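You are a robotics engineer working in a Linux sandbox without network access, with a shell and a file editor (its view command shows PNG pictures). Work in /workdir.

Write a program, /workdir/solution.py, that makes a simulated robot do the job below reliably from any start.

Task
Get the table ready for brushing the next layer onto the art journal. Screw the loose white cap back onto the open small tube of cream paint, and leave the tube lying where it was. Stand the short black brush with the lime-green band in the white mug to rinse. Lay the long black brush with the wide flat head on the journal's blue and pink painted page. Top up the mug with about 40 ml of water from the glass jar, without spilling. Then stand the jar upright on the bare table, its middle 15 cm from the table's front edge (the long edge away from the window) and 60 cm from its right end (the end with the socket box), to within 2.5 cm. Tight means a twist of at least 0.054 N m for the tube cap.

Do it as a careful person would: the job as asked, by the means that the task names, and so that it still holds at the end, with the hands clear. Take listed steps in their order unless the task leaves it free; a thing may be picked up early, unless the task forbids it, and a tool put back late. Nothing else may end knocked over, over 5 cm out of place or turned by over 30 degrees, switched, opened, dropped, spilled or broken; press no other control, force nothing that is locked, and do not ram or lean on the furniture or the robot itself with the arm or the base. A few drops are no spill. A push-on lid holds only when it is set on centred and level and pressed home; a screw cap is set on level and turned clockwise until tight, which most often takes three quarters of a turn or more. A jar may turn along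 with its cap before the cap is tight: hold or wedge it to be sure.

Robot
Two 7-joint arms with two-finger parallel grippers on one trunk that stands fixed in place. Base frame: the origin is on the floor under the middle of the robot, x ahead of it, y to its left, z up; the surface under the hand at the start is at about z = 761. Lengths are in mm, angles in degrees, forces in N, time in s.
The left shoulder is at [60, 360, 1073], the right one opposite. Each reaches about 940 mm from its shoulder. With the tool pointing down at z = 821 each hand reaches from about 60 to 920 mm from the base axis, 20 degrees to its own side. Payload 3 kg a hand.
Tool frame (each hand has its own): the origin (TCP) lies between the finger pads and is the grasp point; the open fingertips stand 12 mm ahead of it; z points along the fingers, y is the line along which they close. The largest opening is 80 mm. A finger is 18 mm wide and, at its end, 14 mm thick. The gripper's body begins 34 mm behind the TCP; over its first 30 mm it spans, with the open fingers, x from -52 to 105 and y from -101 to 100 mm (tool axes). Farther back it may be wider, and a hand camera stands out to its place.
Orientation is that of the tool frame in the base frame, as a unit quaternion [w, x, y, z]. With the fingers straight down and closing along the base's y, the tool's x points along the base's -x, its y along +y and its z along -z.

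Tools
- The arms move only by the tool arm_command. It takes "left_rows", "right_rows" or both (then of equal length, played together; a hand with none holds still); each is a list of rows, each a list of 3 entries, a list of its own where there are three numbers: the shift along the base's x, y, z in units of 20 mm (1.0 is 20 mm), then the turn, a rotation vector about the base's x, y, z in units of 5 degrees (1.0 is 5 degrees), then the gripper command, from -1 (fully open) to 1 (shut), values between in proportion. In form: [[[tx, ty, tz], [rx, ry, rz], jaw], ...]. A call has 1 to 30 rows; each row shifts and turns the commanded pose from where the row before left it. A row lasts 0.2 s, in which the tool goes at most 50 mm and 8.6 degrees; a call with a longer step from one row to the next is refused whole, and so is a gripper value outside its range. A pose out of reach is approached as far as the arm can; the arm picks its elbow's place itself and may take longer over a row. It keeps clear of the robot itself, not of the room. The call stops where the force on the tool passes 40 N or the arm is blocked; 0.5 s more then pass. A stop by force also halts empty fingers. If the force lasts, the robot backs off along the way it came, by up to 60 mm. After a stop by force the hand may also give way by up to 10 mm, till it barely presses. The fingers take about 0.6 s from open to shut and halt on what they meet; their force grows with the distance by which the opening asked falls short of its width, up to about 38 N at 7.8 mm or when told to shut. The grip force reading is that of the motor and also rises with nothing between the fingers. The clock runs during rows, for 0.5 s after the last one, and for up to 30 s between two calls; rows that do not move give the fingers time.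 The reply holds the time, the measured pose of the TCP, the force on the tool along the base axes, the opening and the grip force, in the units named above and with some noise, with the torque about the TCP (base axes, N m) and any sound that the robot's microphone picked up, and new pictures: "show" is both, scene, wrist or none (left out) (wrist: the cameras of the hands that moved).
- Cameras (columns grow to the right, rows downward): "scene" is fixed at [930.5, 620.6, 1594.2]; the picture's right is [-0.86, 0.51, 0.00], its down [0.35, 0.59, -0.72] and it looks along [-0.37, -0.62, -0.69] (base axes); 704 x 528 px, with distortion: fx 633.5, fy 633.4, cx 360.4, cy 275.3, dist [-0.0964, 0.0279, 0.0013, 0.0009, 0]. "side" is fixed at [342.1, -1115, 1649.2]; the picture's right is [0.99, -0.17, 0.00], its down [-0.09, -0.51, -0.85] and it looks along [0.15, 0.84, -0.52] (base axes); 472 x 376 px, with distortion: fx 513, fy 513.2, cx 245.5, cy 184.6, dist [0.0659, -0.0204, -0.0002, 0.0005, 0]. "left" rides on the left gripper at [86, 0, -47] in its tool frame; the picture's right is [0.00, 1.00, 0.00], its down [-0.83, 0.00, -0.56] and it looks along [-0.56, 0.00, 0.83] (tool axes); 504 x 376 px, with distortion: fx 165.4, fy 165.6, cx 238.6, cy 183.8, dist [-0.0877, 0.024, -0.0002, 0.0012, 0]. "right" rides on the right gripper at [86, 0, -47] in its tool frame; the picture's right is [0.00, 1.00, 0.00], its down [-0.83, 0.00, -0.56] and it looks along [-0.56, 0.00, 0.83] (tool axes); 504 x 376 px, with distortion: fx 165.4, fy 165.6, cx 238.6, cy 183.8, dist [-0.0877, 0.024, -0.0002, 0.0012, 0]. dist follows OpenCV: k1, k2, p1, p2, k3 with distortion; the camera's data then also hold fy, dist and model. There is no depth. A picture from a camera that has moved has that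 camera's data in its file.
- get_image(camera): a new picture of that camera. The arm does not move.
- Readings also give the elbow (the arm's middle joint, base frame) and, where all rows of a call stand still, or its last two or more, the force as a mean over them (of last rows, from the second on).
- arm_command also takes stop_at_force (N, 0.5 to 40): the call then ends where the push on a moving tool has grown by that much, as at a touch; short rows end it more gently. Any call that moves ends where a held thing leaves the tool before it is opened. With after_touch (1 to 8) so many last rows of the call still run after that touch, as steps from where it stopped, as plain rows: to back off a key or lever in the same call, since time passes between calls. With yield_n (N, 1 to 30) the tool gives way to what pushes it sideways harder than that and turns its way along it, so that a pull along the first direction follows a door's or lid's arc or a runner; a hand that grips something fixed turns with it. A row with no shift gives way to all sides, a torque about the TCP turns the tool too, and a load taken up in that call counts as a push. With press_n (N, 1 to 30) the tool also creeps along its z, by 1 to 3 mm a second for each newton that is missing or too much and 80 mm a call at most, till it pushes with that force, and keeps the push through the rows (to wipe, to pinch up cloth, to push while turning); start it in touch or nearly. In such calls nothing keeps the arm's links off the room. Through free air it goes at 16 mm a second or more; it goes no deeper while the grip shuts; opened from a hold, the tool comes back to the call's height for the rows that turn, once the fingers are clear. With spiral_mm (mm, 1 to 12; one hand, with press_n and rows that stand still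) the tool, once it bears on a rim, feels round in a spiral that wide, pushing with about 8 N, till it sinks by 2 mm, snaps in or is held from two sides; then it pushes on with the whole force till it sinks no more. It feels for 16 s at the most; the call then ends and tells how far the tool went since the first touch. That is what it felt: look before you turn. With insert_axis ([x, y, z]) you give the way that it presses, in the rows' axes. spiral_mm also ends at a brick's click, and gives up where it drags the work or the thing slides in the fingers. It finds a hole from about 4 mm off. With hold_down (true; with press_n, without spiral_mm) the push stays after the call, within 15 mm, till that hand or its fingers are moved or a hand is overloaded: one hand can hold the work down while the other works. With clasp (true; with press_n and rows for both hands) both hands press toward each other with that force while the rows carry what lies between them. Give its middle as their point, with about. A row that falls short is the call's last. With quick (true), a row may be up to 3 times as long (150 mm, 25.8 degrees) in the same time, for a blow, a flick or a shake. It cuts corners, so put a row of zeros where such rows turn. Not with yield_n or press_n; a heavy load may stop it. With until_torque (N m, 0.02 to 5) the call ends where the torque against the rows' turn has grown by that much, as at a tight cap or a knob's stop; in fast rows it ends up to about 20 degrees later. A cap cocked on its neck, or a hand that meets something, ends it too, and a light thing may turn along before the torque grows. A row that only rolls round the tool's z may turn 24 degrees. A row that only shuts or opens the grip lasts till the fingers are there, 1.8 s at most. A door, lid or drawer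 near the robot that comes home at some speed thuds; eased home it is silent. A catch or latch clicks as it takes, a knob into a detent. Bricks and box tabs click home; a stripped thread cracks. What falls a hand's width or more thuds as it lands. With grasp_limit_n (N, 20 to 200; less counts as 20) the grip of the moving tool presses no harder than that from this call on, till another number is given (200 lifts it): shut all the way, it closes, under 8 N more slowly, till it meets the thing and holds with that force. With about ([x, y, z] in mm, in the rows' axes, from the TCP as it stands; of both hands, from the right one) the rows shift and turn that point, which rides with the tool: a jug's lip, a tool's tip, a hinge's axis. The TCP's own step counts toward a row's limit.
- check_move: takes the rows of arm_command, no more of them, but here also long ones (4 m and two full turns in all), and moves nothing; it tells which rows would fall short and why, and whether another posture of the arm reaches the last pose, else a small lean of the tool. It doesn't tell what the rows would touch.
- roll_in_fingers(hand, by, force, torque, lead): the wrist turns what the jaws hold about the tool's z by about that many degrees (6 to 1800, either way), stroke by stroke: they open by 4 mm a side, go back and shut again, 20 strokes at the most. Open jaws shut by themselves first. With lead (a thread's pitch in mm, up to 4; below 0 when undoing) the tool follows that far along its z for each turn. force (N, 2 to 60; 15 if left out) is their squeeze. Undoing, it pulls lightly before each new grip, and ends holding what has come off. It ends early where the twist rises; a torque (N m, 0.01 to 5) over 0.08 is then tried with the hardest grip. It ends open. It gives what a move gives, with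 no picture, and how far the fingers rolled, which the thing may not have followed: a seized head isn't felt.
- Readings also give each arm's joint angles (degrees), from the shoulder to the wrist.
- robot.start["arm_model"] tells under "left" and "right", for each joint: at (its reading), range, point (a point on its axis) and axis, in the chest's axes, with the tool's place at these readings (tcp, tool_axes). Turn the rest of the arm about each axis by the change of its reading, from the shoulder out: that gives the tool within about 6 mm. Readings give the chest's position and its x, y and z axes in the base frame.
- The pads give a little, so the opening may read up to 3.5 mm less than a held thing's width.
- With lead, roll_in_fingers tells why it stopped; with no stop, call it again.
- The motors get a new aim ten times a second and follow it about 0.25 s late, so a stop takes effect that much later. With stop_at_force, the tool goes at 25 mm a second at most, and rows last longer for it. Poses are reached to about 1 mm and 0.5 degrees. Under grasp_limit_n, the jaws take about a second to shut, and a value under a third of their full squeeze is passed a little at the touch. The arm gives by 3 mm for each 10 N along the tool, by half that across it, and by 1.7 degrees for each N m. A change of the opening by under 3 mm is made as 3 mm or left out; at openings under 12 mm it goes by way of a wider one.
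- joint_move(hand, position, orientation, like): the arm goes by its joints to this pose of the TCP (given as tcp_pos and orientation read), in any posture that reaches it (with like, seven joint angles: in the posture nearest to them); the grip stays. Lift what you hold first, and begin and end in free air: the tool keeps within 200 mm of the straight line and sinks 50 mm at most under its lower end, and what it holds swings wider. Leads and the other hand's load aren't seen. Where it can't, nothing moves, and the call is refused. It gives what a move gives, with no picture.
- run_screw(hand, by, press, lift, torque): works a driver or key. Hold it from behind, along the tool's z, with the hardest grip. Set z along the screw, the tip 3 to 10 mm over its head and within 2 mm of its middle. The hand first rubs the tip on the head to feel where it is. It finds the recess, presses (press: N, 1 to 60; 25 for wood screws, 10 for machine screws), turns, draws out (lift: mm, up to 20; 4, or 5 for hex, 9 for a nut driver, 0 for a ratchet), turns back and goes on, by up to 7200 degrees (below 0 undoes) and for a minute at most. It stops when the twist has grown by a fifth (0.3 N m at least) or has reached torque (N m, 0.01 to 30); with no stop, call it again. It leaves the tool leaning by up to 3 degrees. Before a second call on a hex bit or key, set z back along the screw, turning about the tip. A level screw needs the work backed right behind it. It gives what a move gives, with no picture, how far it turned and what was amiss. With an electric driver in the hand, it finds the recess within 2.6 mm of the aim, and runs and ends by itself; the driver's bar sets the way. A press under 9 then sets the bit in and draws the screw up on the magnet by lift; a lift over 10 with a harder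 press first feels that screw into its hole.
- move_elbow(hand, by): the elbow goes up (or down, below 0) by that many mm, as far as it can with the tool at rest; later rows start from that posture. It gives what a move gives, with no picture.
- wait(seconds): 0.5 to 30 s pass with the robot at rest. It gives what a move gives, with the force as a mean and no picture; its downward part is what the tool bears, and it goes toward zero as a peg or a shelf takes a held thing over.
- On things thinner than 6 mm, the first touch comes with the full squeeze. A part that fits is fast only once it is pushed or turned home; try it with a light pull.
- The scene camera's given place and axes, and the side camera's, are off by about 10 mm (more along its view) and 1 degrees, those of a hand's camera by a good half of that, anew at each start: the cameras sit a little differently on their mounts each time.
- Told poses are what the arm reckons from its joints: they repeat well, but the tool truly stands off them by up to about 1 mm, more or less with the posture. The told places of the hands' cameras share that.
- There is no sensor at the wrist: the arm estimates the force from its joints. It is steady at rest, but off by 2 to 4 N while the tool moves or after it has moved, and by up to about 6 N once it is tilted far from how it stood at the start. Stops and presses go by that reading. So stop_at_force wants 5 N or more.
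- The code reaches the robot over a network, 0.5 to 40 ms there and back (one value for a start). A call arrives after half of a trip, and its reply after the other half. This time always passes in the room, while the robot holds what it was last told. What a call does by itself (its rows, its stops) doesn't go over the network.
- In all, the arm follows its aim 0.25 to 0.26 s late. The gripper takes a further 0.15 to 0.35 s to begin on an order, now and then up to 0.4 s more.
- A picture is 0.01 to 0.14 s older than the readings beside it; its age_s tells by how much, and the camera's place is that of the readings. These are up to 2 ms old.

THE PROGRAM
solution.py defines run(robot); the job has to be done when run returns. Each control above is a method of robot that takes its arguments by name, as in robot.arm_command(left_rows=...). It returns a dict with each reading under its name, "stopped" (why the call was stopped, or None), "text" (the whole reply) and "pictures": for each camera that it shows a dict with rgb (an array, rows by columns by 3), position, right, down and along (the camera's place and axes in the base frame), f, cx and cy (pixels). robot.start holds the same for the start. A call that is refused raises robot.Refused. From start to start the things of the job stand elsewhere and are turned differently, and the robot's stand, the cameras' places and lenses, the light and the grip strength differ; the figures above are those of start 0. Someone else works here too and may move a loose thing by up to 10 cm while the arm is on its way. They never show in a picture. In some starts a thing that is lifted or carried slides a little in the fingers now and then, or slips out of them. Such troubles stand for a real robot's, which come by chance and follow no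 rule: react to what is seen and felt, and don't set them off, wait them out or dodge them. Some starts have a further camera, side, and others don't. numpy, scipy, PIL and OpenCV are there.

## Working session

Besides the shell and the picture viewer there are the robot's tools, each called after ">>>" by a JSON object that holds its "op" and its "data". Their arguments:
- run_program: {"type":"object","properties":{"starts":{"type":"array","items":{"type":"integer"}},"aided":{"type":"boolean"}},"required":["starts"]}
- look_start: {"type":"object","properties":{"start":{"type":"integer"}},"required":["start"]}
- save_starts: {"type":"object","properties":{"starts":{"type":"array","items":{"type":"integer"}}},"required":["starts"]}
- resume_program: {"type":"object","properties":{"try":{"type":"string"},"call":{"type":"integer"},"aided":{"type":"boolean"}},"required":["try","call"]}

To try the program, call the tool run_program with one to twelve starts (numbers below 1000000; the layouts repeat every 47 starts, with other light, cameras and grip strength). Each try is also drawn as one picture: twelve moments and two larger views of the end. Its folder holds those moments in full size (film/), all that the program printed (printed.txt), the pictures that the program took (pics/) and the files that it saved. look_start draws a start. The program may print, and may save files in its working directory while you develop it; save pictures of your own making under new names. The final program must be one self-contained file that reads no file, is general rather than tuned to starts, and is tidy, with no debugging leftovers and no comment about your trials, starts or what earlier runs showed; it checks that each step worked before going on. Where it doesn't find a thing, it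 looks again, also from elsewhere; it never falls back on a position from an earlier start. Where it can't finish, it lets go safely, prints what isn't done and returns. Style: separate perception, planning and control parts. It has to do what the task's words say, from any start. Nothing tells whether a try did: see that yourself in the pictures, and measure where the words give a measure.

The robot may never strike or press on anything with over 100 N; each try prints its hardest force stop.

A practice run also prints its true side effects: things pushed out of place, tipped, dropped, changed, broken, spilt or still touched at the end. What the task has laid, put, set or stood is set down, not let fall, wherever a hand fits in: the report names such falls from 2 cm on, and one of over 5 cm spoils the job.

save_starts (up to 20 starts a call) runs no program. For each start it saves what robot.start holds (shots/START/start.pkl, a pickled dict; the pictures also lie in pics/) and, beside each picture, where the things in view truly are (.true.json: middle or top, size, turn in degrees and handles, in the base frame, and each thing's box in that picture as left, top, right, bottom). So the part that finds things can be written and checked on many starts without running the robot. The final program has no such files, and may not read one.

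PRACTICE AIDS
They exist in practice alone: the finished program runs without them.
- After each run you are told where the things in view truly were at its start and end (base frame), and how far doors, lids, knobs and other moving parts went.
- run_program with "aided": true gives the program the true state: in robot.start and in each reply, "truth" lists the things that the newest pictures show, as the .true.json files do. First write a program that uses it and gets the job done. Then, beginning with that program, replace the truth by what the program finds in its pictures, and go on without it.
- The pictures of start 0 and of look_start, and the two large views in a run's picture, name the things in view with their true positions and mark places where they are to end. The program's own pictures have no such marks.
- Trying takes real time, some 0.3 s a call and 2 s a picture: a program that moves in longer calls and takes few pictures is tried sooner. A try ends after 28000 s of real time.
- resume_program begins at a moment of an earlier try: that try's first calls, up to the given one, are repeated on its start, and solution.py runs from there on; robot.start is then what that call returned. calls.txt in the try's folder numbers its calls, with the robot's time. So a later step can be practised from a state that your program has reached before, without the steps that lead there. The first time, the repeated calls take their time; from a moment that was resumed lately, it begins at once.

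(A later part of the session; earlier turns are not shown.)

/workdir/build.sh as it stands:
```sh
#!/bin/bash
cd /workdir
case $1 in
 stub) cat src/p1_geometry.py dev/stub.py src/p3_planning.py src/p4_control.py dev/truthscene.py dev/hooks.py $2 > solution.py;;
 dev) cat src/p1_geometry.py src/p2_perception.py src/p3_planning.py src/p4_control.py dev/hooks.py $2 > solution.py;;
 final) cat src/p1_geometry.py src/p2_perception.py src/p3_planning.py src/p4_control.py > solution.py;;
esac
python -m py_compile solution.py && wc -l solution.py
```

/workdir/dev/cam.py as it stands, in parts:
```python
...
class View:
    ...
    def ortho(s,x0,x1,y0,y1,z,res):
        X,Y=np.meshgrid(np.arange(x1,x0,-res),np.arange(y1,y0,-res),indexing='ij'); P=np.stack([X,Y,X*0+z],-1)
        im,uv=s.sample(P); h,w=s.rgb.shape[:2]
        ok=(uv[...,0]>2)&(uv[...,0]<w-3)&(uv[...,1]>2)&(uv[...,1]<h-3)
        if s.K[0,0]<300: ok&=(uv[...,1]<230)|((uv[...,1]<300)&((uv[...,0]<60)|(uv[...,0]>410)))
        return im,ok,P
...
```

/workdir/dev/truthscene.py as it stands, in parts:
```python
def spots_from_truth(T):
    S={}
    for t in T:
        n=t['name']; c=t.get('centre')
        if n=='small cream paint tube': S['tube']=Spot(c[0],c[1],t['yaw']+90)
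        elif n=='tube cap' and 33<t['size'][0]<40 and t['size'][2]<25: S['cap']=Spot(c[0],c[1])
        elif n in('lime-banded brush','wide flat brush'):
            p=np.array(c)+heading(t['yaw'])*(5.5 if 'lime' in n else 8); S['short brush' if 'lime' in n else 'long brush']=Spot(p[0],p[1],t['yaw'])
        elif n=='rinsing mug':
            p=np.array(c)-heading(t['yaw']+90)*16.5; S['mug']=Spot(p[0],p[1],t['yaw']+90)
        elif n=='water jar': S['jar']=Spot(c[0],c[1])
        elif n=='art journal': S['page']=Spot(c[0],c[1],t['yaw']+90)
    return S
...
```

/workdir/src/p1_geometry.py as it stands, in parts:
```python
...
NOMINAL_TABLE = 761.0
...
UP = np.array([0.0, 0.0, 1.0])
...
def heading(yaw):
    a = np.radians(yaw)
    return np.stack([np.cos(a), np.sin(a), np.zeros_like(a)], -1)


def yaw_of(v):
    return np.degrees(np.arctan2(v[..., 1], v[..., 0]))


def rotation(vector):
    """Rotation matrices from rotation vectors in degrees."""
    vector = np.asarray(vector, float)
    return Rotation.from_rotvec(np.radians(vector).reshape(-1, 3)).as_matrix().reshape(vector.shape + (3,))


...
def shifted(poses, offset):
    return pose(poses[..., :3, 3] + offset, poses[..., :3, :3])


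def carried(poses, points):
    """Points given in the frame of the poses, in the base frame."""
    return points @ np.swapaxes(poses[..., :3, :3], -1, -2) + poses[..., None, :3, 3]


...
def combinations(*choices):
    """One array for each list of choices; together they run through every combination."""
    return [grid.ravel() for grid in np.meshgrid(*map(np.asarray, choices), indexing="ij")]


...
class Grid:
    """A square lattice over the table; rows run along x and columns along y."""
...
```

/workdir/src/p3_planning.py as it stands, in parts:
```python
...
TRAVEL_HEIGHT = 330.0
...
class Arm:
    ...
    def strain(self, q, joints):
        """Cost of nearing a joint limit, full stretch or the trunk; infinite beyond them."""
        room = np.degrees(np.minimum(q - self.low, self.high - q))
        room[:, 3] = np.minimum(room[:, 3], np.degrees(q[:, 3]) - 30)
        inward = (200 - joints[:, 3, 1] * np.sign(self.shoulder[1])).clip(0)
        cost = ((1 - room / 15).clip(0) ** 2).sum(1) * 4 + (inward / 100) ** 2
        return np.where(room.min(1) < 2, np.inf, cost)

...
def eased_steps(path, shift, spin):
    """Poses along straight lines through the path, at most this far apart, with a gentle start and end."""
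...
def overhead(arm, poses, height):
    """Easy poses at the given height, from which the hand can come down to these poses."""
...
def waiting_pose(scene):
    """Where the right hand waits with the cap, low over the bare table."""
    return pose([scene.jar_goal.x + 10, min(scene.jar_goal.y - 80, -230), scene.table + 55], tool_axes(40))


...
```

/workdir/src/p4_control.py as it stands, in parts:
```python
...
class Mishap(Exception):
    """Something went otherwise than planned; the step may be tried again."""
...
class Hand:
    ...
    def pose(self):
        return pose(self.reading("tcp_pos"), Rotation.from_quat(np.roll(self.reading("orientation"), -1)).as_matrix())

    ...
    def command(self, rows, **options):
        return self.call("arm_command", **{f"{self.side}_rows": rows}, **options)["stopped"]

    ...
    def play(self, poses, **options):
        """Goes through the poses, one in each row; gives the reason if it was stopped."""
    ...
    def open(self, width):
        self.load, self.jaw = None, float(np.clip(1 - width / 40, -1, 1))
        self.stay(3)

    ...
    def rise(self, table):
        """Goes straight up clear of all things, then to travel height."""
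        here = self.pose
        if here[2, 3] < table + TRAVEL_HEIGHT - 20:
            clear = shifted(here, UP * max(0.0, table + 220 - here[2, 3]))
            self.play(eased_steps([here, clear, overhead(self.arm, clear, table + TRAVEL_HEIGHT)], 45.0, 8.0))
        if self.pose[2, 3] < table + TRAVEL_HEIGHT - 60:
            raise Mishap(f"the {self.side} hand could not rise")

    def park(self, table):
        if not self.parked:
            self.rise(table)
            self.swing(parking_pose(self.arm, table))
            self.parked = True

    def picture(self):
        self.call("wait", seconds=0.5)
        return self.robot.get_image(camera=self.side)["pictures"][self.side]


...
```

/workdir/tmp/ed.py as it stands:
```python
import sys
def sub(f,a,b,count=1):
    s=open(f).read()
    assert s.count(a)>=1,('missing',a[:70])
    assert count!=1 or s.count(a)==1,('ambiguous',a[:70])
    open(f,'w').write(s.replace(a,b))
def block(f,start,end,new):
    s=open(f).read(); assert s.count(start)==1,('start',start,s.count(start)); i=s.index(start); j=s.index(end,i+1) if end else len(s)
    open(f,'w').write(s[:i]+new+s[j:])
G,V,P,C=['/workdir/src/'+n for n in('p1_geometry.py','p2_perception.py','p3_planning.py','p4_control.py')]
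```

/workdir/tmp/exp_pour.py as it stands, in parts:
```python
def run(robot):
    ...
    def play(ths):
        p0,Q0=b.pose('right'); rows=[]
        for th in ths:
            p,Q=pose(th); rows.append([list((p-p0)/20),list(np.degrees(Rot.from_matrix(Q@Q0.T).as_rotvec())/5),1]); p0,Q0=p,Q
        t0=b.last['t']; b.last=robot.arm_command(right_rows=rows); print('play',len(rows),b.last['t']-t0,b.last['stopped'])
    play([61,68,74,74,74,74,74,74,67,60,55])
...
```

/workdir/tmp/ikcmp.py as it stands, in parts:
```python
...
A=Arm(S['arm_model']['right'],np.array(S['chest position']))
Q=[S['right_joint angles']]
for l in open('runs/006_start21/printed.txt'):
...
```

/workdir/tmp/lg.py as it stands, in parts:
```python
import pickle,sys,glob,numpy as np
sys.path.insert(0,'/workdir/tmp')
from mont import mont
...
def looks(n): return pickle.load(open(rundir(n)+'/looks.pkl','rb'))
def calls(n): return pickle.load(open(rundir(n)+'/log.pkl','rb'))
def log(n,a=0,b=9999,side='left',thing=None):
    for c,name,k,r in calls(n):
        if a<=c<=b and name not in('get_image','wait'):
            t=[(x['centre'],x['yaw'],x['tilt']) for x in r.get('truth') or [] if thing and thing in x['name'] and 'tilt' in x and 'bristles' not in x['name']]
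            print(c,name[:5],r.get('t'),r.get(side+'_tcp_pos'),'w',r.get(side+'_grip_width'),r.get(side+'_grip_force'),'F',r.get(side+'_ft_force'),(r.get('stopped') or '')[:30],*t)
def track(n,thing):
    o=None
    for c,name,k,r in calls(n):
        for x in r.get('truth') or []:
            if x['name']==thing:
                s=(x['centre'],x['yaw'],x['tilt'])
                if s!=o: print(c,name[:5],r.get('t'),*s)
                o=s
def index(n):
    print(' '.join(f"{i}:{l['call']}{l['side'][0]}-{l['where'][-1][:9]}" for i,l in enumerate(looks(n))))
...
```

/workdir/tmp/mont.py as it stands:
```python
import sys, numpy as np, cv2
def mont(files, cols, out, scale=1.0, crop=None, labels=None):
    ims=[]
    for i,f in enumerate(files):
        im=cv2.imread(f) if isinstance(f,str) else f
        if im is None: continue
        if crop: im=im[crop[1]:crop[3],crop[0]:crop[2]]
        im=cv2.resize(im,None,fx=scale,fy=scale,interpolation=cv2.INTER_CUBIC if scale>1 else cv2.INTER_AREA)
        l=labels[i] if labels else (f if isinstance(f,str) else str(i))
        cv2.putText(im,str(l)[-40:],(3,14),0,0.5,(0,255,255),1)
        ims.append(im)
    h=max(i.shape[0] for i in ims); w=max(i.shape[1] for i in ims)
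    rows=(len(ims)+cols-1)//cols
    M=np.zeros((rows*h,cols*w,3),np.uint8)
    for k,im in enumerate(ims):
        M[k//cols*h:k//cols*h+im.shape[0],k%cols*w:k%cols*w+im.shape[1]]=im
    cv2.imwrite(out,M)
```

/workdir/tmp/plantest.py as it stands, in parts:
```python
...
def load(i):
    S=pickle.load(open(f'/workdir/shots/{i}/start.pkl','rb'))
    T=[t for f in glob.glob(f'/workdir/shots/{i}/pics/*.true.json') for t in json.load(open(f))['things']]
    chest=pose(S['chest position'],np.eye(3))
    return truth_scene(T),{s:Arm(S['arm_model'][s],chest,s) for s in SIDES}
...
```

```bash
cd /workdir; python - <<'EOF'
import sys; sys.path.insert(0,'/workdir/tmp')
from lg import *
log('23_49',70,100,'right')
print([ (c,r['right_joint angles']) for c,n,k,r in calls('23_49') if 'right_joint angles' in r and 66<c<90][::2])
for c,n,k,r in calls('23_49'):
    if 78<c<88 and n=='arm_command': print(c,len(k.get('right_rows',[])),r['text'][:300].replace('\n',' | '))
for run in ('23_47','23_54'):
    o=None
    for c,n,k,r in calls(run):
        for x in r.get('truth') or []:
            if x['name']=='clip lever':
                s=str({a:b for a,b in x.items() if a not in('name','box','size')})
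                if s!=o: print(run,c,r.get('t'),s[:150])
                o=s
track('23_56','small cream paint tube')
EOF
```

```text
72 arm_c 99.8 [374.5, -278.8, 815.8] w 34.4 20.7 F [-0.4, 0.7, 0.2] 
73 arm_c 102.2 [374.5, -278.9, 815.8] w 34.4 20.8 F [-0.3, 0.8, 0.0] 
74 arm_c 104.2 [374.6, -278.9, 815.8] w 34.4 20.8 F [-0.2, 0.7, 0.1] 
75 arm_c 106.5 [374.6, -278.9, 815.8] w 34.4 20.4 F [-0.3, 0.6, 0.1] 
76 arm_c 108.6 [374.6, -278.9, 815.8] w 34.4 20.9 F [-0.1, 0.6, 0.0] 
77 arm_c 115.1 [374.4, -278.9, 815.8] w 34.4 20.5 F [-1.0, 0.4, -0.3] 
78 arm_c 116.6 [374.6, -278.9, 815.8] w 34.4 21.4 F [-0.2, 0.2, -0.5] 
81 arm_c 118.3 [374.6, -278.9, 817.0] w 34.4 20.5 F [-0.1, 0.2, -1.0] 
82 arm_c 119.0 [374.6, -278.8, 817.0] w 34.4 21.3 F [-0.2, 0.2, -0.9] 
83 arm_c 121.3 [374.7, -279.7, 784.2] w 34.4 21.4 F [0.3, 0.4, 0.9] 
84 arm_c 123.6 [374.7, -279.7, 775.1] w 34.4 20.8 F [0.7, 0.9, 1.3] 
85 arm_c 125.2 [374.6, -279.6, 774.3] w 55.5 0.1 F [0.7, 0.8, 1.4] 
86 arm_c 125.9 [375.1, -280.4, 817.0] w 55.5 0.2 F [-0.5, 0.1, -1.5] 
87 arm_c 126.6 [375.3, -280.4, 816.7] w 55.5 0.1 F [-0.5, 0.4, -0.3] 
88 arm_c 127.3 [375.2, -280.3, 816.7] w 55.5 0.1 F [-0.4, 0.2, -0.3] 
89 arm_c 128.0 [375.3, -280.4, 816.7] w 55.5 0.0 F [-0.5, 0.3, -0.3] 
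90 arm_c 128.7 [375.3, -280.4, 816.7] w 55.5 0.1 F [-0.5, 0.3, -0.3] 
91 arm_c 129.4 [375.3, -280.4, 816.7] w 55.5 0.0 F [-0.5, 0.3, -0.2] 
92 arm_c 130.1 [375.2, -280.4, 816.7] w 55.5 0.1 F [-0.4, 0.3, -0.2] 
93 arm_c 130.8 [375.3, -280.4, 816.7] w 55.5 0.0 F [-0.5, 0.3, -0.3] 
94 arm_c 131.5 [375.3, -280.4, 816.7] w 55.5 0.0 F [-0.5, 0.3, -0.3] 
95 arm_c 132.2 [375.3, -280.4, 816.7] w 55.5 0.0 F [-0.5, 0.3, -0.3] 
96 arm_c 132.9 [375.3, -280.3, 816.7] w 55.5 0.0 F [-0.5, 0.4, -0.2] 
97 arm_c 133.6 [375.3, -280.4, 816.7] w 55.5 0.0 F [-0.5, 0.3, -0.2] 
98 arm_c 134.3 [375.3, -280.4, 816.7] w 55.5 0.1 F [-0.5, 0.3, -0.2] 
99 arm_c 135.1 [375.3, -280.4, 816.7] w 55.5 0.1 F [-0.5, 0.3, -0.2] 
100 arm_c 135.8 [375.3, -280.3, 816.7] w 55.5 0.1 F [-0.4, 0.3, -0.2] 
[(67, [-84.5, 39.1, 79.3, 161.6, -78.2, 39.2, 26.6]), (70, [-84.5, 39.1, 79.3, 161.6, -78.2, 39.2, 26.6]), (73, [-84.5, 39.1, 79.3, 161.6, -78.2, 39.2, 26.6]), (75, [-84.5, 39.1, 79.3, 161.6, -78.2, 39.2, 26.6]), (77, [-84.5, 39.1, 79.3, 161.6, -78.2, 39.1, 26.6]), (79, [-84.4, 39.1, 79.3, 161.6, -78.2, 39.1, 26.6]), (82, [-84.7, 39.1, 79.6, 161.7, -78.0, 39.2, 26.4]), (84, [-73.8, 42.8, 65.9, 158.0, -87.7, 38.5, 32.4]), (86, [-84.9, 38.5, 79.6, 161.7, -77.7, 38.7, 25.6]), (88, [-84.8, 38.6, 79.4, 161.6, -77.7, 38.7, 25.6])]
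81 24 t: 118.3 | left_tcp_pos: [425.2, 60.8, 911.3] | left_orientation: [0.501, 0.499, 0.501, -0.499] | left_ft_force: [-1.5, -0.9, 0.3] | left_wrist_torque: [0.26, 0.05, 0.55] | left_grip_width: 39.6 | left_grip_force: 19.6 | left_joint angles: [-4.3, 19.4, 19.0, 146.7, 102.0, 80.5, -166.8] | left_elbow: [240.1, 347.1, 
82 5 t: 119.0 | left_tcp_pos: [425.2, 60.8, 911.4] | left_orientation: [0.501, 0.499, 0.501, -0.499] | left_ft_force: [-1.5, -1.0, 0.4] | left_wrist_torque: [0.25, 0.03, 0.55] | left_grip_width: 39.6 | left_grip_force: 19.3 | left_joint angles: [-4.3, 19.4, 19.0, 146.7, 102.0, 80.5, -166.8] | left_elbow: [240.1, 347.1, 
83 9 t: 121.3 | left_tcp_pos: [425.1, 60.8, 911.4] | left_orientation: [0.501, 0.499, 0.501, -0.499] | left_ft_force: [0.0, -2.6, -0.1] | left_wrist_torque: [0.28, -0.12, 0.09] | left_grip_width: 39.6 | left_grip_force: 19.4 | left_joint angles: [-4.3, 19.4, 19.0, 146.7, 102.0, 80.5, -166.8] | left_elbow: [240.1, 347.1,
84 9 t: 123.6 | left_tcp_pos: [425.2, 60.9, 911.3] | left_orientation: [0.501, 0.499, 0.501, -0.499] | left_ft_force: [0.1, -2.3, 0.2] | left_wrist_torque: [0.41, -0.03, 0.15] | left_grip_width: 39.6 | left_grip_force: 19.2 | left_joint angles: [-4.3, 19.4, 19.0, 146.7, 102.0, 80.5, -166.8] | left_elbow: [240.1, 347.1, 
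85 3 t: 125.2 | left_tcp_pos: [425.2, 60.8, 911.3] | left_orientation: [0.501, 0.499, 0.501, -0.499] | left_ft_force: [0.0, -2.5, 0.1] | left_mean force: [0.18, -2.43, 0.01] | left_wrist_torque: [0.41, -0.03, 0.16] | left_grip_width: 39.6 | left_grip_force: 19.2 | left_joint angles: [-4.3, 19.4, 19.0, 146.7, 102.0, 80.5
86 1 t: 125.9 | left_tcp_pos: [425.4, 61.0, 911.3] | left_orientation: [0.501, 0.499, 0.501, -0.499] | left_ft_force: [0.6, -1.7, 0.3] | left_wrist_torque: [0.14, -0.01, 0.17] | left_grip_width: 39.6 | left_grip_force: 19.3 | left_joint angles: [-4.3, 19.4, 19.0, 146.7, 102.0, 80.6, -166.8] | left_elbow: [240.1, 347.1, 
87 11 t: 126.6 | left_tcp_pos: [425.1, 60.7, 911.3] | left_orientation: [0.501, 0.499, 0.501, -0.499] | left_ft_force: [1.2, -2.0, 0.0] | left_wrist_torque: [0.17, 0.14, -0.07] | left_grip_width: 39.6 | left_grip_force: 19.7 | left_joint angles: [-4.3, 19.4, 19.0, 146.7, 102.0, 80.5, -166.8] | left_elbow: [240.1, 347.1, 
23_47 1 2.1 {'centre': [670.0, 201.0, 777.0], 'moves': 'turns', 'axis': [-1.0, -0.02, 0.0], 'pivot': [670.0, 206.0, 770.0], 'now': -1.5, 'shut_open': [-31.0, 30.0
23_47 122 228.6 {'centre': [670.0, 201.0, 777.0], 'moves': 'turns', 'axis': [-1.0, -0.02, 0.0], 'pivot': [670.0, 206.0, 770.0], 'now': -1.4, 'shut_open': [-31.0, 30.0
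23_47 123 229.3 {'centre': [670.0, 201.0, 777.0], 'moves': 'turns', 'axis': [-1.0, -0.02, 0.0], 'pivot': [670.0, 206.0, 770.0], 'now': -1.5, 'shut_open': [-31.0, 30.0
23_47 132 246.8 {'centre': [1034.0, 2.0, 773.0], 'moves': 'turns', 'axis': [-0.87, -0.5, 0.0], 'pivot': [1030.0, 8.0, 769.0], 'now': -31.0, 'shut_open': [-31.0, 30.0]
23_47 145 267.7 {'centre': [670.0, 201.0, 777.0], 'moves': 'turns', 'axis': [-1.0, -0.02, 0.0], 'pivot': [670.0, 206.0, 770.0], 'now': -1.5, 'shut_open': [-31.0, 30.0
23_47 201 362.6 {'centre': [1034.0, 2.0, 773.0], 'moves': 'turns', 'axis': [-0.87, -0.5, 0.0], 'pivot': [1030.0, 8.0, 769.0], 'now': -31.0, 'shut_open': [-31.0, 30.0]
23_54 1 2.1 {'centre': [720.0, 201.0, 777.0], 'moves': 'turns', 'axis': [-1.0, -0.02, 0.0], 'pivot': [720.0, 206.0, 770.0], 'now': -1.5, 'shut_open': [-31.0, 30.0
23_54 140 252.2 {'centre': [1084.0, 2.0, 773.0], 'moves': 'turns', 'axis': [-0.87, -0.5, 0.0], 'pivot': [1080.0, 8.0, 769.0], 'now': -31.0, 'shut_open': [-31.0, 30.0]
23_54 140 252.2 {'centre': [720.0, 201.0, 777.0], 'moves': 'turns', 'axis': [-1.0, -0.02, 0.0], 'pivot': [720.0, 206.0, 770.0], 'now': -1.5, 'shut_open': [-31.0, 30.0
23_54 141 253.2 {'centre': [1084.0, 2.0, 773.0], 'moves': 'turns', 'axis': [-0.87, -0.5, 0.0], 'pivot': [1080.0, 8.0, 769.0], 'now': -31.0, 'shut_open': [-31.0, 30.0]
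23_54 141 253.2 {'centre': [720.0, 201.0, 777.0], 'moves': 'turns', 'axis': [-1.0, -0.02, 0.0], 'pivot': [720.0, 206.0, 770.0], 'now': -1.5, 'shut_open': [-31.0, 30.0
23_54 142 None {'centre': [1084.0, 2.0, 773.0], 'moves': 'turns', 'axis': [-0.87, -0.5, 0.0], 'pivot': [1080.0, 8.0, 769.0], 'now': -31.0, 'shut_open': [-31.0, 30.0]
23_54 142 None {'centre': [720.0, 201.0, 777.0], 'moves': 'turns', 'axis': [-1.0, -0.02, 0.0], 'pivot': [720.0, 206.0, 770.0], 'now': -1.5, 'shut_open': [-31.0, 30.0
23_54 143 253.9 {'centre': [1084.0, 2.0, 773.0], 'moves': 'turns', 'axis': [-0.87, -0.5, 0.0], 'pivot': [1080.0, 8.0, 769.0], 'now': -31.0, 'shut_open': [-31.0, 30.0]
23_54 143 253.9 {'centre': [720.0, 201.0, 777.0], 'moves': 'turns', 'axis': [-1.0, -0.02, 0.0], 'pivot': [720.0, 206.0, 770.0], 'now': -1.5, 'shut_open': [-31.0, 30.0
23_54 144 259.0 {'centre': [1084.0, 2.0, 773.0], 'moves': 'turns', 'axis': [-0.87, -0.5, 0.0], 'pivot': [1080.0, 8.0, 769.0], 'now': -31.0, 'shut_open': [-31.0, 30.0]
23_54 150 267.1 {'centre': [720.0, 201.0, 777.0], 'moves': 'turns', 'axis': [-1.0, -0.02, 0.0], 'pivot': [720.0, 206.0, 770.0], 'now': -1.5, 'shut_open': [-31.0, 30.0
23_54 151 268.1 {'centre': [1084.0, 2.0, 773.0], 'moves': 'turns', 'axis': [-0.87, -0.5, 0.0], 'pivot': [1080.0, 8.0, 769.0], 'now': -31.0, 'shut_open': [-31.0, 30.0]
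23_54 151 268.1 {'centre': [720.0, 201.0, 777.0], 'moves': 'turns', 'axis': [-1.0, -0.02, 0.0], 'pivot': [720.0, 206.0, 770.0], 'now': -1.5, 'shut_open': [-31.0, 30.0
23_54 152 None {'centre': [1084.0, 2.0, 773.0], 'moves': 'turns', 'axis': [-0.87, -0.5, 0.0], 'pivot': [1080.0, 8.0, 769.0], 'now': -31.0, 'shut_open': [-31.0, 30.0]
23_54 152 None {'centre': [720.0, 201.0, 777.0], 'moves': 'turns', 'axis': [-1.0, -0.02, 0.0], 'pivot': [720.0, 206.0, 770.0], 'now': -1.5, 'shut_open': [-31.0, 30.0
23_54 181 313.2 {'centre': [720.0, 201.0, 777.0], 'moves': 'turns', 'axis': [-1.0, -0.02, 0.0], 'pivot': [720.0, 206.0, 770.0], 'now': -1.2, 'shut_open': [-31.0, 30.0
23_54 182 314.7 {'centre': [719.0, 202.0, 777.0], 'moves': 'turns', 'axis': [-1.0, -0.02, 0.0], 'pivot': [719.0, 206.0, 770.0], 'now': -1.2, 'shut_open': [-31.0, 30.0
23_54 183 316.2 {'centre': [719.0, 202.0, 777.0], 'moves': 'turns', 'axis': [-1.0, -0.02, 0.0], 'pivot': [719.0, 206.0, 770.0], 'now': -1.5, 'shut_open': [-31.0, 30.0
23_54 203 356.9 {'centre': [1084.0, 2.0, 773.0], 'moves': 'turns', 'axis': [-0.87, -0.5, 0.0], 'pivot': [1080.0, 8.0, 769.0], 'now': -31.0, 'shut_open': [-31.0, 30.0]
1 joint 1.9 [480.0, 130.0, 772.0] -90.0 82
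75 arm_c 108.2 [480.0, 129.0, 772.0] -90.0 82
76 arm_c 110.4 [480.0, 130.0, 829.0] -90.0 82
77 arm_c 116.9 [476.0, 72.0, 894.0] -173.0 18
78 arm_c 118.5 [476.0, 60.0, 893.0] 179.0 0
81 arm_c 125.0 [475.0, 61.0, 893.0] 179.0 0
82 arm_c 125.9 [476.0, 60.0, 893.0] 179.0 0
86 wait 132.0 [475.0, 60.0, 893.0] 179.0 0
87 get_i None [476.0, 60.0, 893.0] 179.0 0
88 arm_c 134.4 [475.0, 60.0, 893.0] 179.0 0
91 arm_c 137.2 [476.0, 60.0, 893.0] 179.0 0
92 arm_c 140.3 [475.0, 61.0, 892.0] 179.0 1
94 roll_ 182.5 [475.0, 61.0, 892.0] 178.0 0
101 arm_c 193.7 [464.0, 121.0, 773.0] -8.0 83
102 arm_c 196.2 [461.0, 121.0, 772.0] -8.0 83
162 arm_c 283.9 [461.0, 121.0, 826.0] -8.0 83
163 arm_c 289.4 [480.0, 130.0, 824.0] -90.0 87
164 arm_c 292.2 [480.0, 130.0, 783.0] -90.0 87
165 arm_c 295.3 [481.0, 130.0, 772.0] -90.0 81
166 arm_c 296.9 [480.0, 130.0, 772.0] -90.0 83
```

```bash
cd /workdir; python - <<'EOF'
import sys,pickle; sys.path.insert(0,'/workdir/tmp')
from lg import *
s=pickle.load(open('shots/2/start.pkl','rb')); print(s['arm_model']['right']['range'])
for c,n,k,r in calls('23_49'):
    if c in(81,87) : print(c,[l for l in r['text'].split('\n') if not l.startswith(('left_','right_','truth','chest'))][:6], r['right_elbow'],k['right_rows'][:2])
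    if 50<c<68 and 'right_elbow' in r: print(c,n[:5],r['right_tcp_pos'],r['right_joint angles'],r['right_elbow'])
EOF
```

```text
[[-164.0, 164.0], [-99.0, 99.0], [-164.0, 164.0], [6.0, 174.0], [-164.0, 164.0], [-33.0, 179.0], [-209.0, 119.0]]
51 wait [399.3, -9.7, 909.1] [-34.8, 30.4, 79.6, 136.7, -43.4, 46.2, 61.0] [248.0, -392.0, 1338.0]
53 arm_c [399.8, -10.7, 819.6] [-18.3, 37.2, 59.1, 134.8, -56.5, 39.1, 69.7] [296.1, -363.9, 1299.1]
54 wait [400.0, -11.0, 819.5] [-18.4, 37.2, 59.1, 134.9, -56.7, 38.9, 69.8] [296.1, -363.9, 1299.1]
56 arm_c [400.0, -9.6, 811.1] [-17.1, 38.4, 57.5, 134.4, -57.7, 38.2, 70.2] [300.9, -362.1, 1292.8]
57 arm_c [400.1, -9.4, 780.5] [-12.8, 41.5, 51.9, 132.7, -62.1, 36.1, 72.5] [316.1, -351.0, 1276.0]
58 arm_c [400.3, -10.0, 774.2] [-11.8, 42.0, 50.5, 132.6, -63.6, 35.0, 74.1] [317.8, -348.9, 1273.0]
59 arm_c [400.2, -10.1, 774.1] [-11.8, 42.0, 50.5, 132.6, -63.6, 35.0, 74.1] [317.8, -348.9, 1273.0]
60 arm_c [400.2, -10.8, 820.1] [-18.5, 37.1, 59.1, 135.0, -56.3, 38.5, 69.0] [295.0, -364.0, 1299.1]
61 arm_c [374.2, -279.2, 815.8] [-84.6, 39.1, 79.3, 161.6, -78.3, 39.1, 26.5] [161.0, -563.0, 1308.0]
62 joint [374.5, -279.0, 815.8] [-84.5, 39.1, 79.3, 161.6, -78.3, 39.2, 26.6] [161.0, -563.0, 1308.0]
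63 arm_c [374.6, -278.8, 815.8] [-84.4, 39.1, 79.3, 161.6, -78.2, 39.2, 26.6] [160.8, -562.0, 1308.0]
64 wait [374.6, -278.8, 815.8] [-84.4, 39.1, 79.3, 161.6, -78.2, 39.2, 26.6] [160.8, -562.0, 1308.0]
66 arm_c [374.5, -278.9, 815.9] [-84.5, 39.1, 79.3, 161.6, -78.2, 39.2, 26.6] [161.0, -561.8, 1309.1]
67 wait [374.5, -279.0, 815.8] [-84.5, 39.1, 79.3, 161.6, -78.2, 39.2, 26.6] [161.0, -561.8, 1309.1]
81 ['t: 118.3', "right hand out of reach, approached as far as the arm can: row 1 (row 1: the arm would meet the robot's body; short by 12.0 mm and 0.0 degrees)", "right joints allow a turn about the tool's z of: [0.0, -230.0]"] [160.1, -561.9, 1309.0] [[[0.0, 0.0, 0.6331210926846665], [0.0, 0.0, 0.0], 1.0], [[0.0, 0.0, 1.266242185369333], [0.0, 0.0, 0.0], 1.0]]
87 ['t: 126.6', "right hand out of reach, approached as far as the arm can: row 1 (row 1: the arm would meet the robot's body; short by 16.0 mm and 0.0 degrees)", "right joints allow a turn about the tool's z of: [0.0, -230.0]"] [160.1, -560.9, 1311.2] [[[0.0, 0.0, 0.8199999999999988], [0.0, 0.0, 0.0], -0.3999999999999999], [[0.0, 0.0, 1.6400000000000035], [0.0, 0.0, 0.0], -0.3999999999999999]]
```

```bash
cd /workdir; cat > tmp/e.py <<'EOF'
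import sys; sys.path.insert(0,'tmp')
from ed import *
sub(P,"room[:, 3] = np.minimum(room[:, 3], np.degrees(q[:, 3]) - 30)","room[:, 3] = np.minimum(np.degrees(q[:, 3]) - 30, 158 - np.degrees(q[:, 3]))")
sub(P,"Cost of nearing a joint limit, full stretch or the trunk;","Cost of nearing a joint limit, full stretch, full fold or the trunk;")
sub(P,"pose([scene.jar_goal.x + 10, min(scene.jar_goal.y - 80, -230), scene.table + 55]","pose([scene.jar_goal.x + 25, -190, scene.table + 55]")
block(C,'''        here = self.pose
        if here[2, 3] < table + TRAVEL_HEIGHT - 20:''','    def park(self','''        for slant in (0.0, 0.4):
            here = self.pose
            if here[2, 3] < table + TRAVEL_HEIGHT - 20:
                outward = heading(yaw_of(here[:3, 3] - self.arm.shoulder))
                clear = shifted(here, (UP + slant * outward) * max(0.0, table + 220 - here[2, 3]))
                self.play(eased_steps([here, clear, overhead(self.arm, clear, table + TRAVEL_HEIGHT)], 45.0, 8.0))
            if self.pose[2, 3] > table + TRAVEL_HEIGHT - 60:
                return
        raise Mishap(f"the {self.side} hand could not rise")

''')
sub(C,'"""Goes straight up clear of all things, then to travel height."""','"""Goes up clear of all things, straight or else away from the shoulder, then to travel height."""')
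EOF
python tmp/e.py; ./build.sh stub; python - <<'EOF'
import sys,pickle; sys.path.insert(0,'/workdir/tmp'); sys.path.insert(0,'/workdir/dev')
from lg import *
from cam import *
np.set_printoptions(linewidth=200)
for run in ['15_5','17_11','17_16','17_30','23_47','23_49','23_54','23_56','23_60','23_66']:
    L=looks(run)[:11]; pg=[l for l in looks(run) if 'page' in l['things']][0]['things']['page']; dx,dy=pg[0]-667,pg[1]-122
    out=[]
    for i in (0,1,2,5,6,8):
        v=View(L[i]['pic']); im,ok,_=v.ortho(300+dx,440+dx,-300+dy,400+dy,760,3); im2,ok2,_=v.ortho(560+dx,900+dx,-250+dy,400+dy,760,3)
        out.append('%s|%s'%(np.median(im[ok],0).astype(int) if ok.sum()>50 else None,np.percentile(im2[ok2],70,0).astype(int) if ok2.sum()>50 else None))
    print(run,*out)
print(L[0]['pic'].keys())
EOF
```

```text
1499 solution.py
15_5 [165 127  88]|[228 203 182] [174 134  92]|[213 176 162] [172 132  91]|[224 185 170] [153 119  82]|[206 181 163] [177 141 102]|[216 200 186] [170 132  90]|[228 209 188]
17_11 [195 156 110]|[251 229 204] [190 150 102]|[226 192 179] [193 153 105]|[243 211 191] [181 143  96]|[234 199 175] [192 154 108]|[231 212 186] [179 141  95]|[252 225 198]
17_16 [186 152 109]|None [182 149 105]|[232 202 187] [163 132  93]|[214 183 176] [213 179 129]|[253 225 221] None|None [201 170 123]|[255 251 233]
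17_30 [183 148 104]|None [194 157 112]|[254 232 212] [229 185 132]|[253 227 214] [220 177 124]|[250 216 208] None|None [214 172 119]|[254 244 215]
23_47 [211 168 121]|[255 251 233] [209 165 117]|[245 208 197] [206 163 118]|[254 230 216] [178 145 104]|[231 205 191] [197 162 122]|[233 221 210] [170 137  99]|[235 221 206]
23_49 [182 169 133]|[231 244 238] [180 166 129]|[211 209 210] [188 174 136]|[231 227 228] [190 156 112]|[242 225 207] [206 172 128]|[238 228 208] [173 141  98]|[250 234 213]
23_54 [191 158 119]|[237 227 217] [181 149 110]|[223 199 191] [176 145 107]|[230 205 198] [241 198 151]|[255 254 254] [254 215 169]|[255 255 255] [229 187 140]|[255 255 255]
23_56 [166 143 108]|[212 208 196] [158 134  97]|[187 172 166] [159 135  99]|[204 188 180] [194 162 120]|[240 223 209] [216 183 139]|[254 246 229] [182 150 108]|[250 236 218]
23_60 [200 170 128]|[255 252 240] [187 158 117]|[226 204 197] [193 163 121]|[247 220 214] [194 155 113]|[243 214 199] [204 165 125]|[250 231 219] [177 141 102]|[239 218 201]
23_66 [183 149 106]|[238 227 211] [176 143 100]|[211 185 173] [176 143 101]|[226 198 186] [189 149 103]|[239 207 186] [217 173 126]|[254 242 227] [195 153 106]|[249 231 212]
dict_keys(['position', 'right', 'down', 'along', 'f', 'cx', 'cy', 'fy', 'dist', 'model', 'age_s', 'rgb'])
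```

```bash
cd /workdir; cat > src/p2a.py <<'EOF'
# ======================================================================================
# Perception
# ======================================================================================

WOOD_TINT = np.log([1.22, 1.0, 0.72])


@dataclass
class Camera:
    """What is learnt about a hand's camera: its shift and turn on the mount, and its colour cast."""
    mount: np.ndarray = field(default_factory=lambda: np.zeros(6))
    cast: np.ndarray = field(default_factory=lambda: np.zeros(3, np.float32))


class View:
    """A picture from a hand's camera, as logarithms of brightness, with the geometry to read it at 3D points."""

    def __init__(self, camera, picture, tool, opening):
        self.camera, self.tool, self.opening = camera, tool, opening
        self.matrix = np.array([[picture["f"], 0, picture["cx"]], [0, picture["fy"], picture["cy"]], [0, 0, 1.0]])
        self.distortion = np.array(picture["dist"], float)
        axes = np.transpose([picture["right"], picture["down"], picture["along"]])
        self.told = pose(picture["position"], Rotation.from_matrix(axes).as_matrix())
        self.raw = np.log(picture["rgb"].astype(np.float32) + 12)
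        self.adjust()

    def place(self, mount):
        self.pose = self.told @ pose(mount[:3], rotation(mount[3:]))
        self.centre = self.pose[:3, 3]

    def adjust(self):
        """Applies what is known of the camera, and blanks out the gripper."""
        self.place(self.camera.mount)
        self.image = np.dstack([self.raw - self.camera.cast, np.zeros(self.raw.shape[:2], np.float32)]).astype(np.float32)
        self.image[:2] = self.image[-2:] = self.image[:, :2] = self.image[:, -2:] = np.nan
        for side in (-1, 1):
            pad, link = ([(x, side * (self.opening / 2 + y), z) for x in (-11, 11) for y, z in outline]
                         for outline in (((-1, 13), (15, 13), (-1, -12), (19, -12)), ((2, -10), (19, -10), (10, -36), (42, -36))))
            self.blank(carried(self.tool, np.array(pad)))
            self.blank(carried(self.tool, np.array(link)))
        self.image[int(self.project(carried(self.tool, np.array([[22.0, 0, -33]])))[0, 1]) - 10:] = np.nan

    def outline_mask(self, points, margin=0):
        mask = np.zeros(self.raw.shape[:2], np.uint8)
        pixels = self.project(points).reshape(-1, 2)
        pixels = pixels[np.isfinite(pixels[:, 0])]
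        if len(pixels) > 2:
            hull = cv2.convexHull(np.rint(pixels).astype(np.int32))
            cv2.fillConvexPoly(mask, hull, 1)
            cv2.polylines(mask, [hull], True, 1, 2 * margin + 1)
        return mask > 0

    def blank(self, points, margin=4):
        self.image[self.outline_mask(points, margin)] = np.nan

    def project(self, points):
        """Pixels of points in the base frame; not a number for points behind the camera or far aside."""
        local = (points - self.centre) @ self.pose[:3, :3]
        depth = np.where(local[..., 2] > 0.35 * np.hypot(local[..., 0], local[..., 1]), local[..., 2], np.nan)
        x, y = local[..., 0] / depth, local[..., 1] / depth
        k1, k2, p1, p2, k3 = self.distortion
        r2 = x * x + y * y
        radial = 1 + r2 * (k1 + r2 * (k2 + r2 * k3))
        bent = np.stack([x * radial + 2 * p1 * x * y + p2 * (r2 + 2 * x * x), y * radial + p1 * (r2 + 2 * y * y) + 2 * p2 * x * y], -1)
        return bent * self.matrix.diagonal()[:2] + self.matrix[:2, 2]

    def bearings(self, pixels):
        """Directions of the pixels in the camera's own frame."""
        flat = cv2.undistortPointsIter(np.asarray(pixels, float).reshape(-1, 1, 2), self.matrix, self.distortion, None, None, (3, 40, 1e-9))
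        return np.hstack([flat[:, 0], np.ones((len(flat), 1))])

    def on_plane(self, bearings, z):
        rays = bearings @ self.pose[:3, :3].T
        return self.centre + rays * ((z - self.centre[2]) / rays[:, 2])[:, None]

    def colours(self, points):
        """The picture's colours at the points; not a number where they are hidden or out of view."""
        pixels = np.nan_to_num(self.project(points), nan=-9.0).astype(np.float32).reshape(-1, 2)
        padded = np.resize(pixels, (len(pixels) // 1000 + 1, 1000, 2))
        values = cv2.remap(self.image, padded, None, cv2.INTER_LINEAR, borderValue=(np.nan,) * 4)
        return values.reshape(-1, 4)[:len(pixels), :3].reshape(points.shape)

    def sharpness(self, points):
        """Pixels for each mm of a level surface at the points, in the worse direction."""
        offset = self.centre - points
        return self.matrix[0, 0] * offset[..., 2] / (offset ** 2).sum(-1)


def blurred(image, sigma):
    """Gaussian blur that leaves out what is not a number."""
    known = np.isfinite(image)
    total, weight = (cv2.GaussianBlur(part.astype(np.float32), (0, 0), sigma) for part in (np.where(known, image, 0), known))
    return np.where(known, total / np.maximum(weight, 1e-6), np.nan)


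def texture(view, points):
    colours = view.colours(points)
    colours[view.sharpness(points) < 0.17] = np.nan
    return blurred(colours, 0.7) - blurred(colours, 5)


def peak_offset(before, peak, after):
    return (before - after) / (2 * (before - 2 * peak + after) - 1e-9)


def matched_patches(first, second, reach, half=9):
    """Cells of one top view, and where the same patches lie in another."""
    usable = cv2.erode((np.isfinite(first[..., 0]) & np.isfinite(second[..., 0])).astype(np.uint8), np.ones((2 * half + 5,) * 2),
                       borderValue=0)
    wide = half + reach
    first, second = np.nan_to_num(first), np.pad(np.nan_to_num(second), ((wide, wide), (wide, wide), (0, 0)))
    corners = cv2.goodFeaturesToTrack(first[..., 1].copy(), 90, 0.003, 12, mask=usable, blockSize=7) if usable.any() else None
    pairs = []
    for column, row in [] if corners is None else corners[:, 0].astype(int):
        fit = cv2.matchTemplate(second[row:row + 2 * wide + 1, column:column + 2 * wide + 1],
                                first[row - half:row + half + 1, column - half:column + half + 1], cv2.TM_CCOEFF_NORMED)
        i, j = np.unravel_index(fit.argmax(), fit.shape)
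        if fit[i, j] > 0.75 and 0 < i < 2 * reach and 0 < j < 2 * reach:
            pairs.append((row, column, row + i - reach + peak_offset(*fit[i - 1:i + 2, j]), column + j - reach + peak_offset(*fit[i, j - 1:j + 2])))
    return np.array(pairs).reshape(-1, 4)


def calibrate(views, table):
    """Finds the cameras' places on their mounts and the table's height, such that all views show the same table."""
    cameras = list({id(view.camera): view.camera for view in views}.values())
    slots = [6 * [id(camera) for camera in cameras].index(id(view.camera)) for view in views]
    grid = Grid(200, 1060, -700, 640, 1.6)
    state = np.r_[np.concatenate([camera.mount for camera in cameras]), table]
    doubt = np.r_[[6.0, 6, 6, 0.6, 0.6, 0.6] * len(cameras), 2.0]

    def misfit(state):
        for view, slot in zip(views, slots):
            view.place(state[slot:slot + 6])
        gaps = [(a.on_plane(at_a, state[-1]) - b.on_plane(at_b, state[-1]))[:, :2].ravel() / grid.step for a, b, at_a, at_b in matches]
        return np.concatenate(gaps + [(state - np.r_[0 * state[:-1], NOMINAL_TABLE]) / doubt])

    for reach, tolerance in ((17, 1.0), (5, 0.4)):
        tops, matches = [texture(view, grid.points(state[-1])) for view in views], []
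        for (a, top_a), (b, top_b) in itertools.combinations(zip(views, tops), 2):
            pairs = matched_patches(top_a, top_b, reach)
            if len(pairs) > 4:
                matches.append([a, b] + [view.bearings(view.project(np.c_[grid.place(*cells.T), np.full(len(cells), state[-1])]))
                                         for view, cells in ((a, pairs[:, :2]), (b, pairs[:, 2:]))])
        state = least_squares(misfit, state, loss="cauchy", f_scale=tolerance).x
        misfit(state)
    for view, slot in zip(views, slots):
        view.camera.mount = state[slot:slot + 6]
    return float(state[-1])


def balance_colours(views, table):
    """Sets each camera's colour cast so that the commonest colour near the robot, the wood, looks the same in all."""
    points = Grid(280, 460, -500, 500, 5.0).points(table).reshape(-1, 3)
    for camera in {id(view.camera): view.camera for view in views}.values():
        colours = np.vstack([view.colours(points) for view in views if view.camera is camera])
        tints = colours[np.isfinite(colours[:, 0])] - colours[np.isfinite(colours[:, 0]), 1:2]
        camera.cast = (camera.cast + np.median(tints, 0) - WOOD_TINT).astype(np.float32)
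EOF
cat > dev/pv.py <<'EOF'
import sys,pickle,os,time,glob,warnings
os.environ['OMP_NUM_THREADS']='1'; os.environ['OPENBLAS_NUM_THREADS']='1'
sys.path.insert(0,'/workdir/tmp')
from lg import looks,calls,rundir,index,sheet
from mont import mont
__name__='pv'; sys.modules.setdefault('pv',sys.modules.get('pv'))
for f in ['p1_geometry.py']+sorted(os.path.basename(x) for x in glob.glob('/workdir/src/p2?.py')):
    exec(compile(open('/workdir/src/'+f).read(),f,'exec'))
exec(open('/workdir/dev/truthscene.py').read())
np.set_printoptions(linewidth=220,suppress=True,precision=2)
RUNS=['15_5','17_11','17_16','17_30','23_47','23_49','23_54','23_56','23_60','23_66']
class Set:
    def __init__(s,run,fresh=False):
        s.run=run; s.L=looks(run); s.cams={'left':Camera(),'right':Camera()}
        f=f'/workdir/tmp/cal_{run}.pkl'
        if os.path.exists(f) and not fresh:
            d=pickle.load(open(f,'rb')); s.table=d['table']
            for k in s.cams: s.cams[k].mount,s.cams[k].cast=d[k]
        else:
            V=[s.view(i) for i in range(11)]; s.table=calibrate(V,761.); balance_colours(V,s.table)
            pickle.dump({'table':s.table}|{k:(c.mount,c.cast) for k,c in s.cams.items()},open(f,'wb'))
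        s.log=calls(run)
    def view(s,i):
        l=s.L[i]; return View(s.cams[l['side']],l['pic'],l['pose'],l['width'])
    def survey(s): return [s.view(i) for i in range(11)]
    def truth(s,i):
        T={}
        for c,n,k,r in s.log:
            if c>s.L[i]['call']: break
            for t in r.get('truth') or []:
                n=t['name']
                if n=='tube cap' and not(33<max(t['size'])<40 and min(t['size'])>17 and sorted(t['size'])[1]>33): continue
                T[n]=t
        return T
    def spots(s,i=10): return spots_from_truth(list(s.truth(i).values()))
    def where(s,*names): return [i for i,l in enumerate(s.L) if all(n in l['where'] for n in names)]
def show(x): return np.ascontiguousarray(np.nan_to_num(np.exp(x[...,:3])-12).clip(0,255).astype(np.uint8)[...,::-1])
def bgr(v): return np.ascontiguousarray((np.exp(v.raw)-12).clip(0,255).astype(np.uint8)[...,::-1])
def top(x): return np.ascontiguousarray(x[::-1,::-1])
def heat(x,lo,hi): return cv2.applyColorMap((np.nan_to_num((x-lo)/(hi-lo)).clip(0,1)*255).astype(np.uint8),cv2.COLORMAP_TURBO)
def crop(v,points,size=200,margin=1.25,draw=()):
    uv=v.project(np.asarray(points,float).reshape(-1,3)); uv=uv[np.isfinite(uv[:,0])]
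    if not len(uv): return np.zeros((size,size,3),np.uint8)
    c=(uv.max(0)+uv.min(0))/2; h=min(260,max(8,np.ptp(uv,axis=0).max()/2*margin)); k=size/2/h
    M=np.array([[k,0,size/2-k*c[0]],[0,k,size/2-k*c[1]]]); im=cv2.warpAffine(bgr(v),M,(size,size),flags=cv2.INTER_CUBIC)
    for pts,col in draw:
        for p in v.project(np.asarray(pts,float).reshape(-1,3)):
            if np.isfinite(p[0]) and abs(p).max()<2000: cv2.circle(im,tuple(np.rint((M@[*p,1])).astype(int).tolist()),1,col,-1)
    return im
M1='/workdir/tmp/m1.png'
EOF
cat > tmp/t1.py <<'EOF'
import sys; sys.path.insert(0,'/workdir/dev')
from pv import *
for r in RUNS:
    t=time.time(); S=Set(r,True); print(r,round(S.table,2),S.cams['left'].mount,S.cams['right'].mount,S.cams['left'].cast,S.cams['right'].cast,round(time.time()-t,1))
ims=[]
for r,ii in (('23_47',(1,13,16)),('23_54',(6,24,30))):
    S=Set(r)
    for i in ii:
        v=S.view(i); im=bgr(v); m=np.isnan(v.image[...,0]); im[m]=im[m]*[1,.55,1]; ims.append(im)
mont(ims,3,M1,0.8)
EOF
python tmp/t1.py
```

```text
15_5 766.94 [ 0.83 -5.78 -4.   -0.16 -0.72  0.01] [ 6.91  0.14 -8.58 -0.45  0.03  0.37] [ 0.05  0.   -0.01] [ 0.03  0.   -0.  ] 7.3
17_11 762.81 [-3.61 -1.24 -9.71 -0.14  0.35 -0.6 ] [-0.72 -0.94  5.99  0.11 -0.07 -0.49] [ 0.02  0.   -0.01] [ 0.02  0.   -0.03] 7.1
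17_16 763.84 [ 0.8  -3.72 -7.58  0.34  0.04  0.05] [-3.83  4.83 -0.56  0.13 -0.03 -0.17] [-0.01  0.    0.01] [-0.04  0.    0.03] 7.1
17_30 761.53 [ 1.68 -2.72 -3.26 -0.42  0.04 -0.55] [ 8.8  -1.91  1.21 -0.12  0.31 -0.1 ] [0.01 0.   0.01] [ 0.  0. -0.] 7.0
23_47 766.1 [-8.08  5.42  1.83  0.09 -0.34  0.06] [ 1.94 -2.29  4.22  0.25  0.03 -0.11] [0.02 0.   0.02] [-0.01  0.    0.03] 7.2
23_49 765.1 [-0.76  8.21  2.54  0.12 -0.04  0.42] [  5.26   0.76 -10.52   0.5    0.23   0.01] [-0.12  0.    0.09] [-0.02  0.    0.02] 7.2
23_54 763.71 [-1.01  5.12 -1.66  0.   -0.15 -0.02] [-2.09 -3.21  0.83 -0.19  0.33 -0.25] [-0.01  0.    0.04] [-0.01  0.    0.06] 7.1
23_56 765.45 [ 2.79  2.91 -3.71  0.07 -0.2   0.58] [ 0.91  6.41 -6.22 -0.23  0.45  0.64] [-0.04  0.    0.04] [-0.02  0.    0.02] 7.5
23_60 761.76 [2.46 0.12 2.42 0.18 0.17 0.18] [-3.5   1.35 -3.12  0.56 -0.25 -0.06] [-0.03  0.    0.04] [0.01 0.   0.03] 7.8
23_66 761.09 [ 3.91  3.22  3.79  0.54 -0.32  0.24] [-9.99 -2.63  6.43 -0.39 -0.2   0.04] [-0.  0.  0.] [ 0.02  0.   -0.  ] 7.8
```

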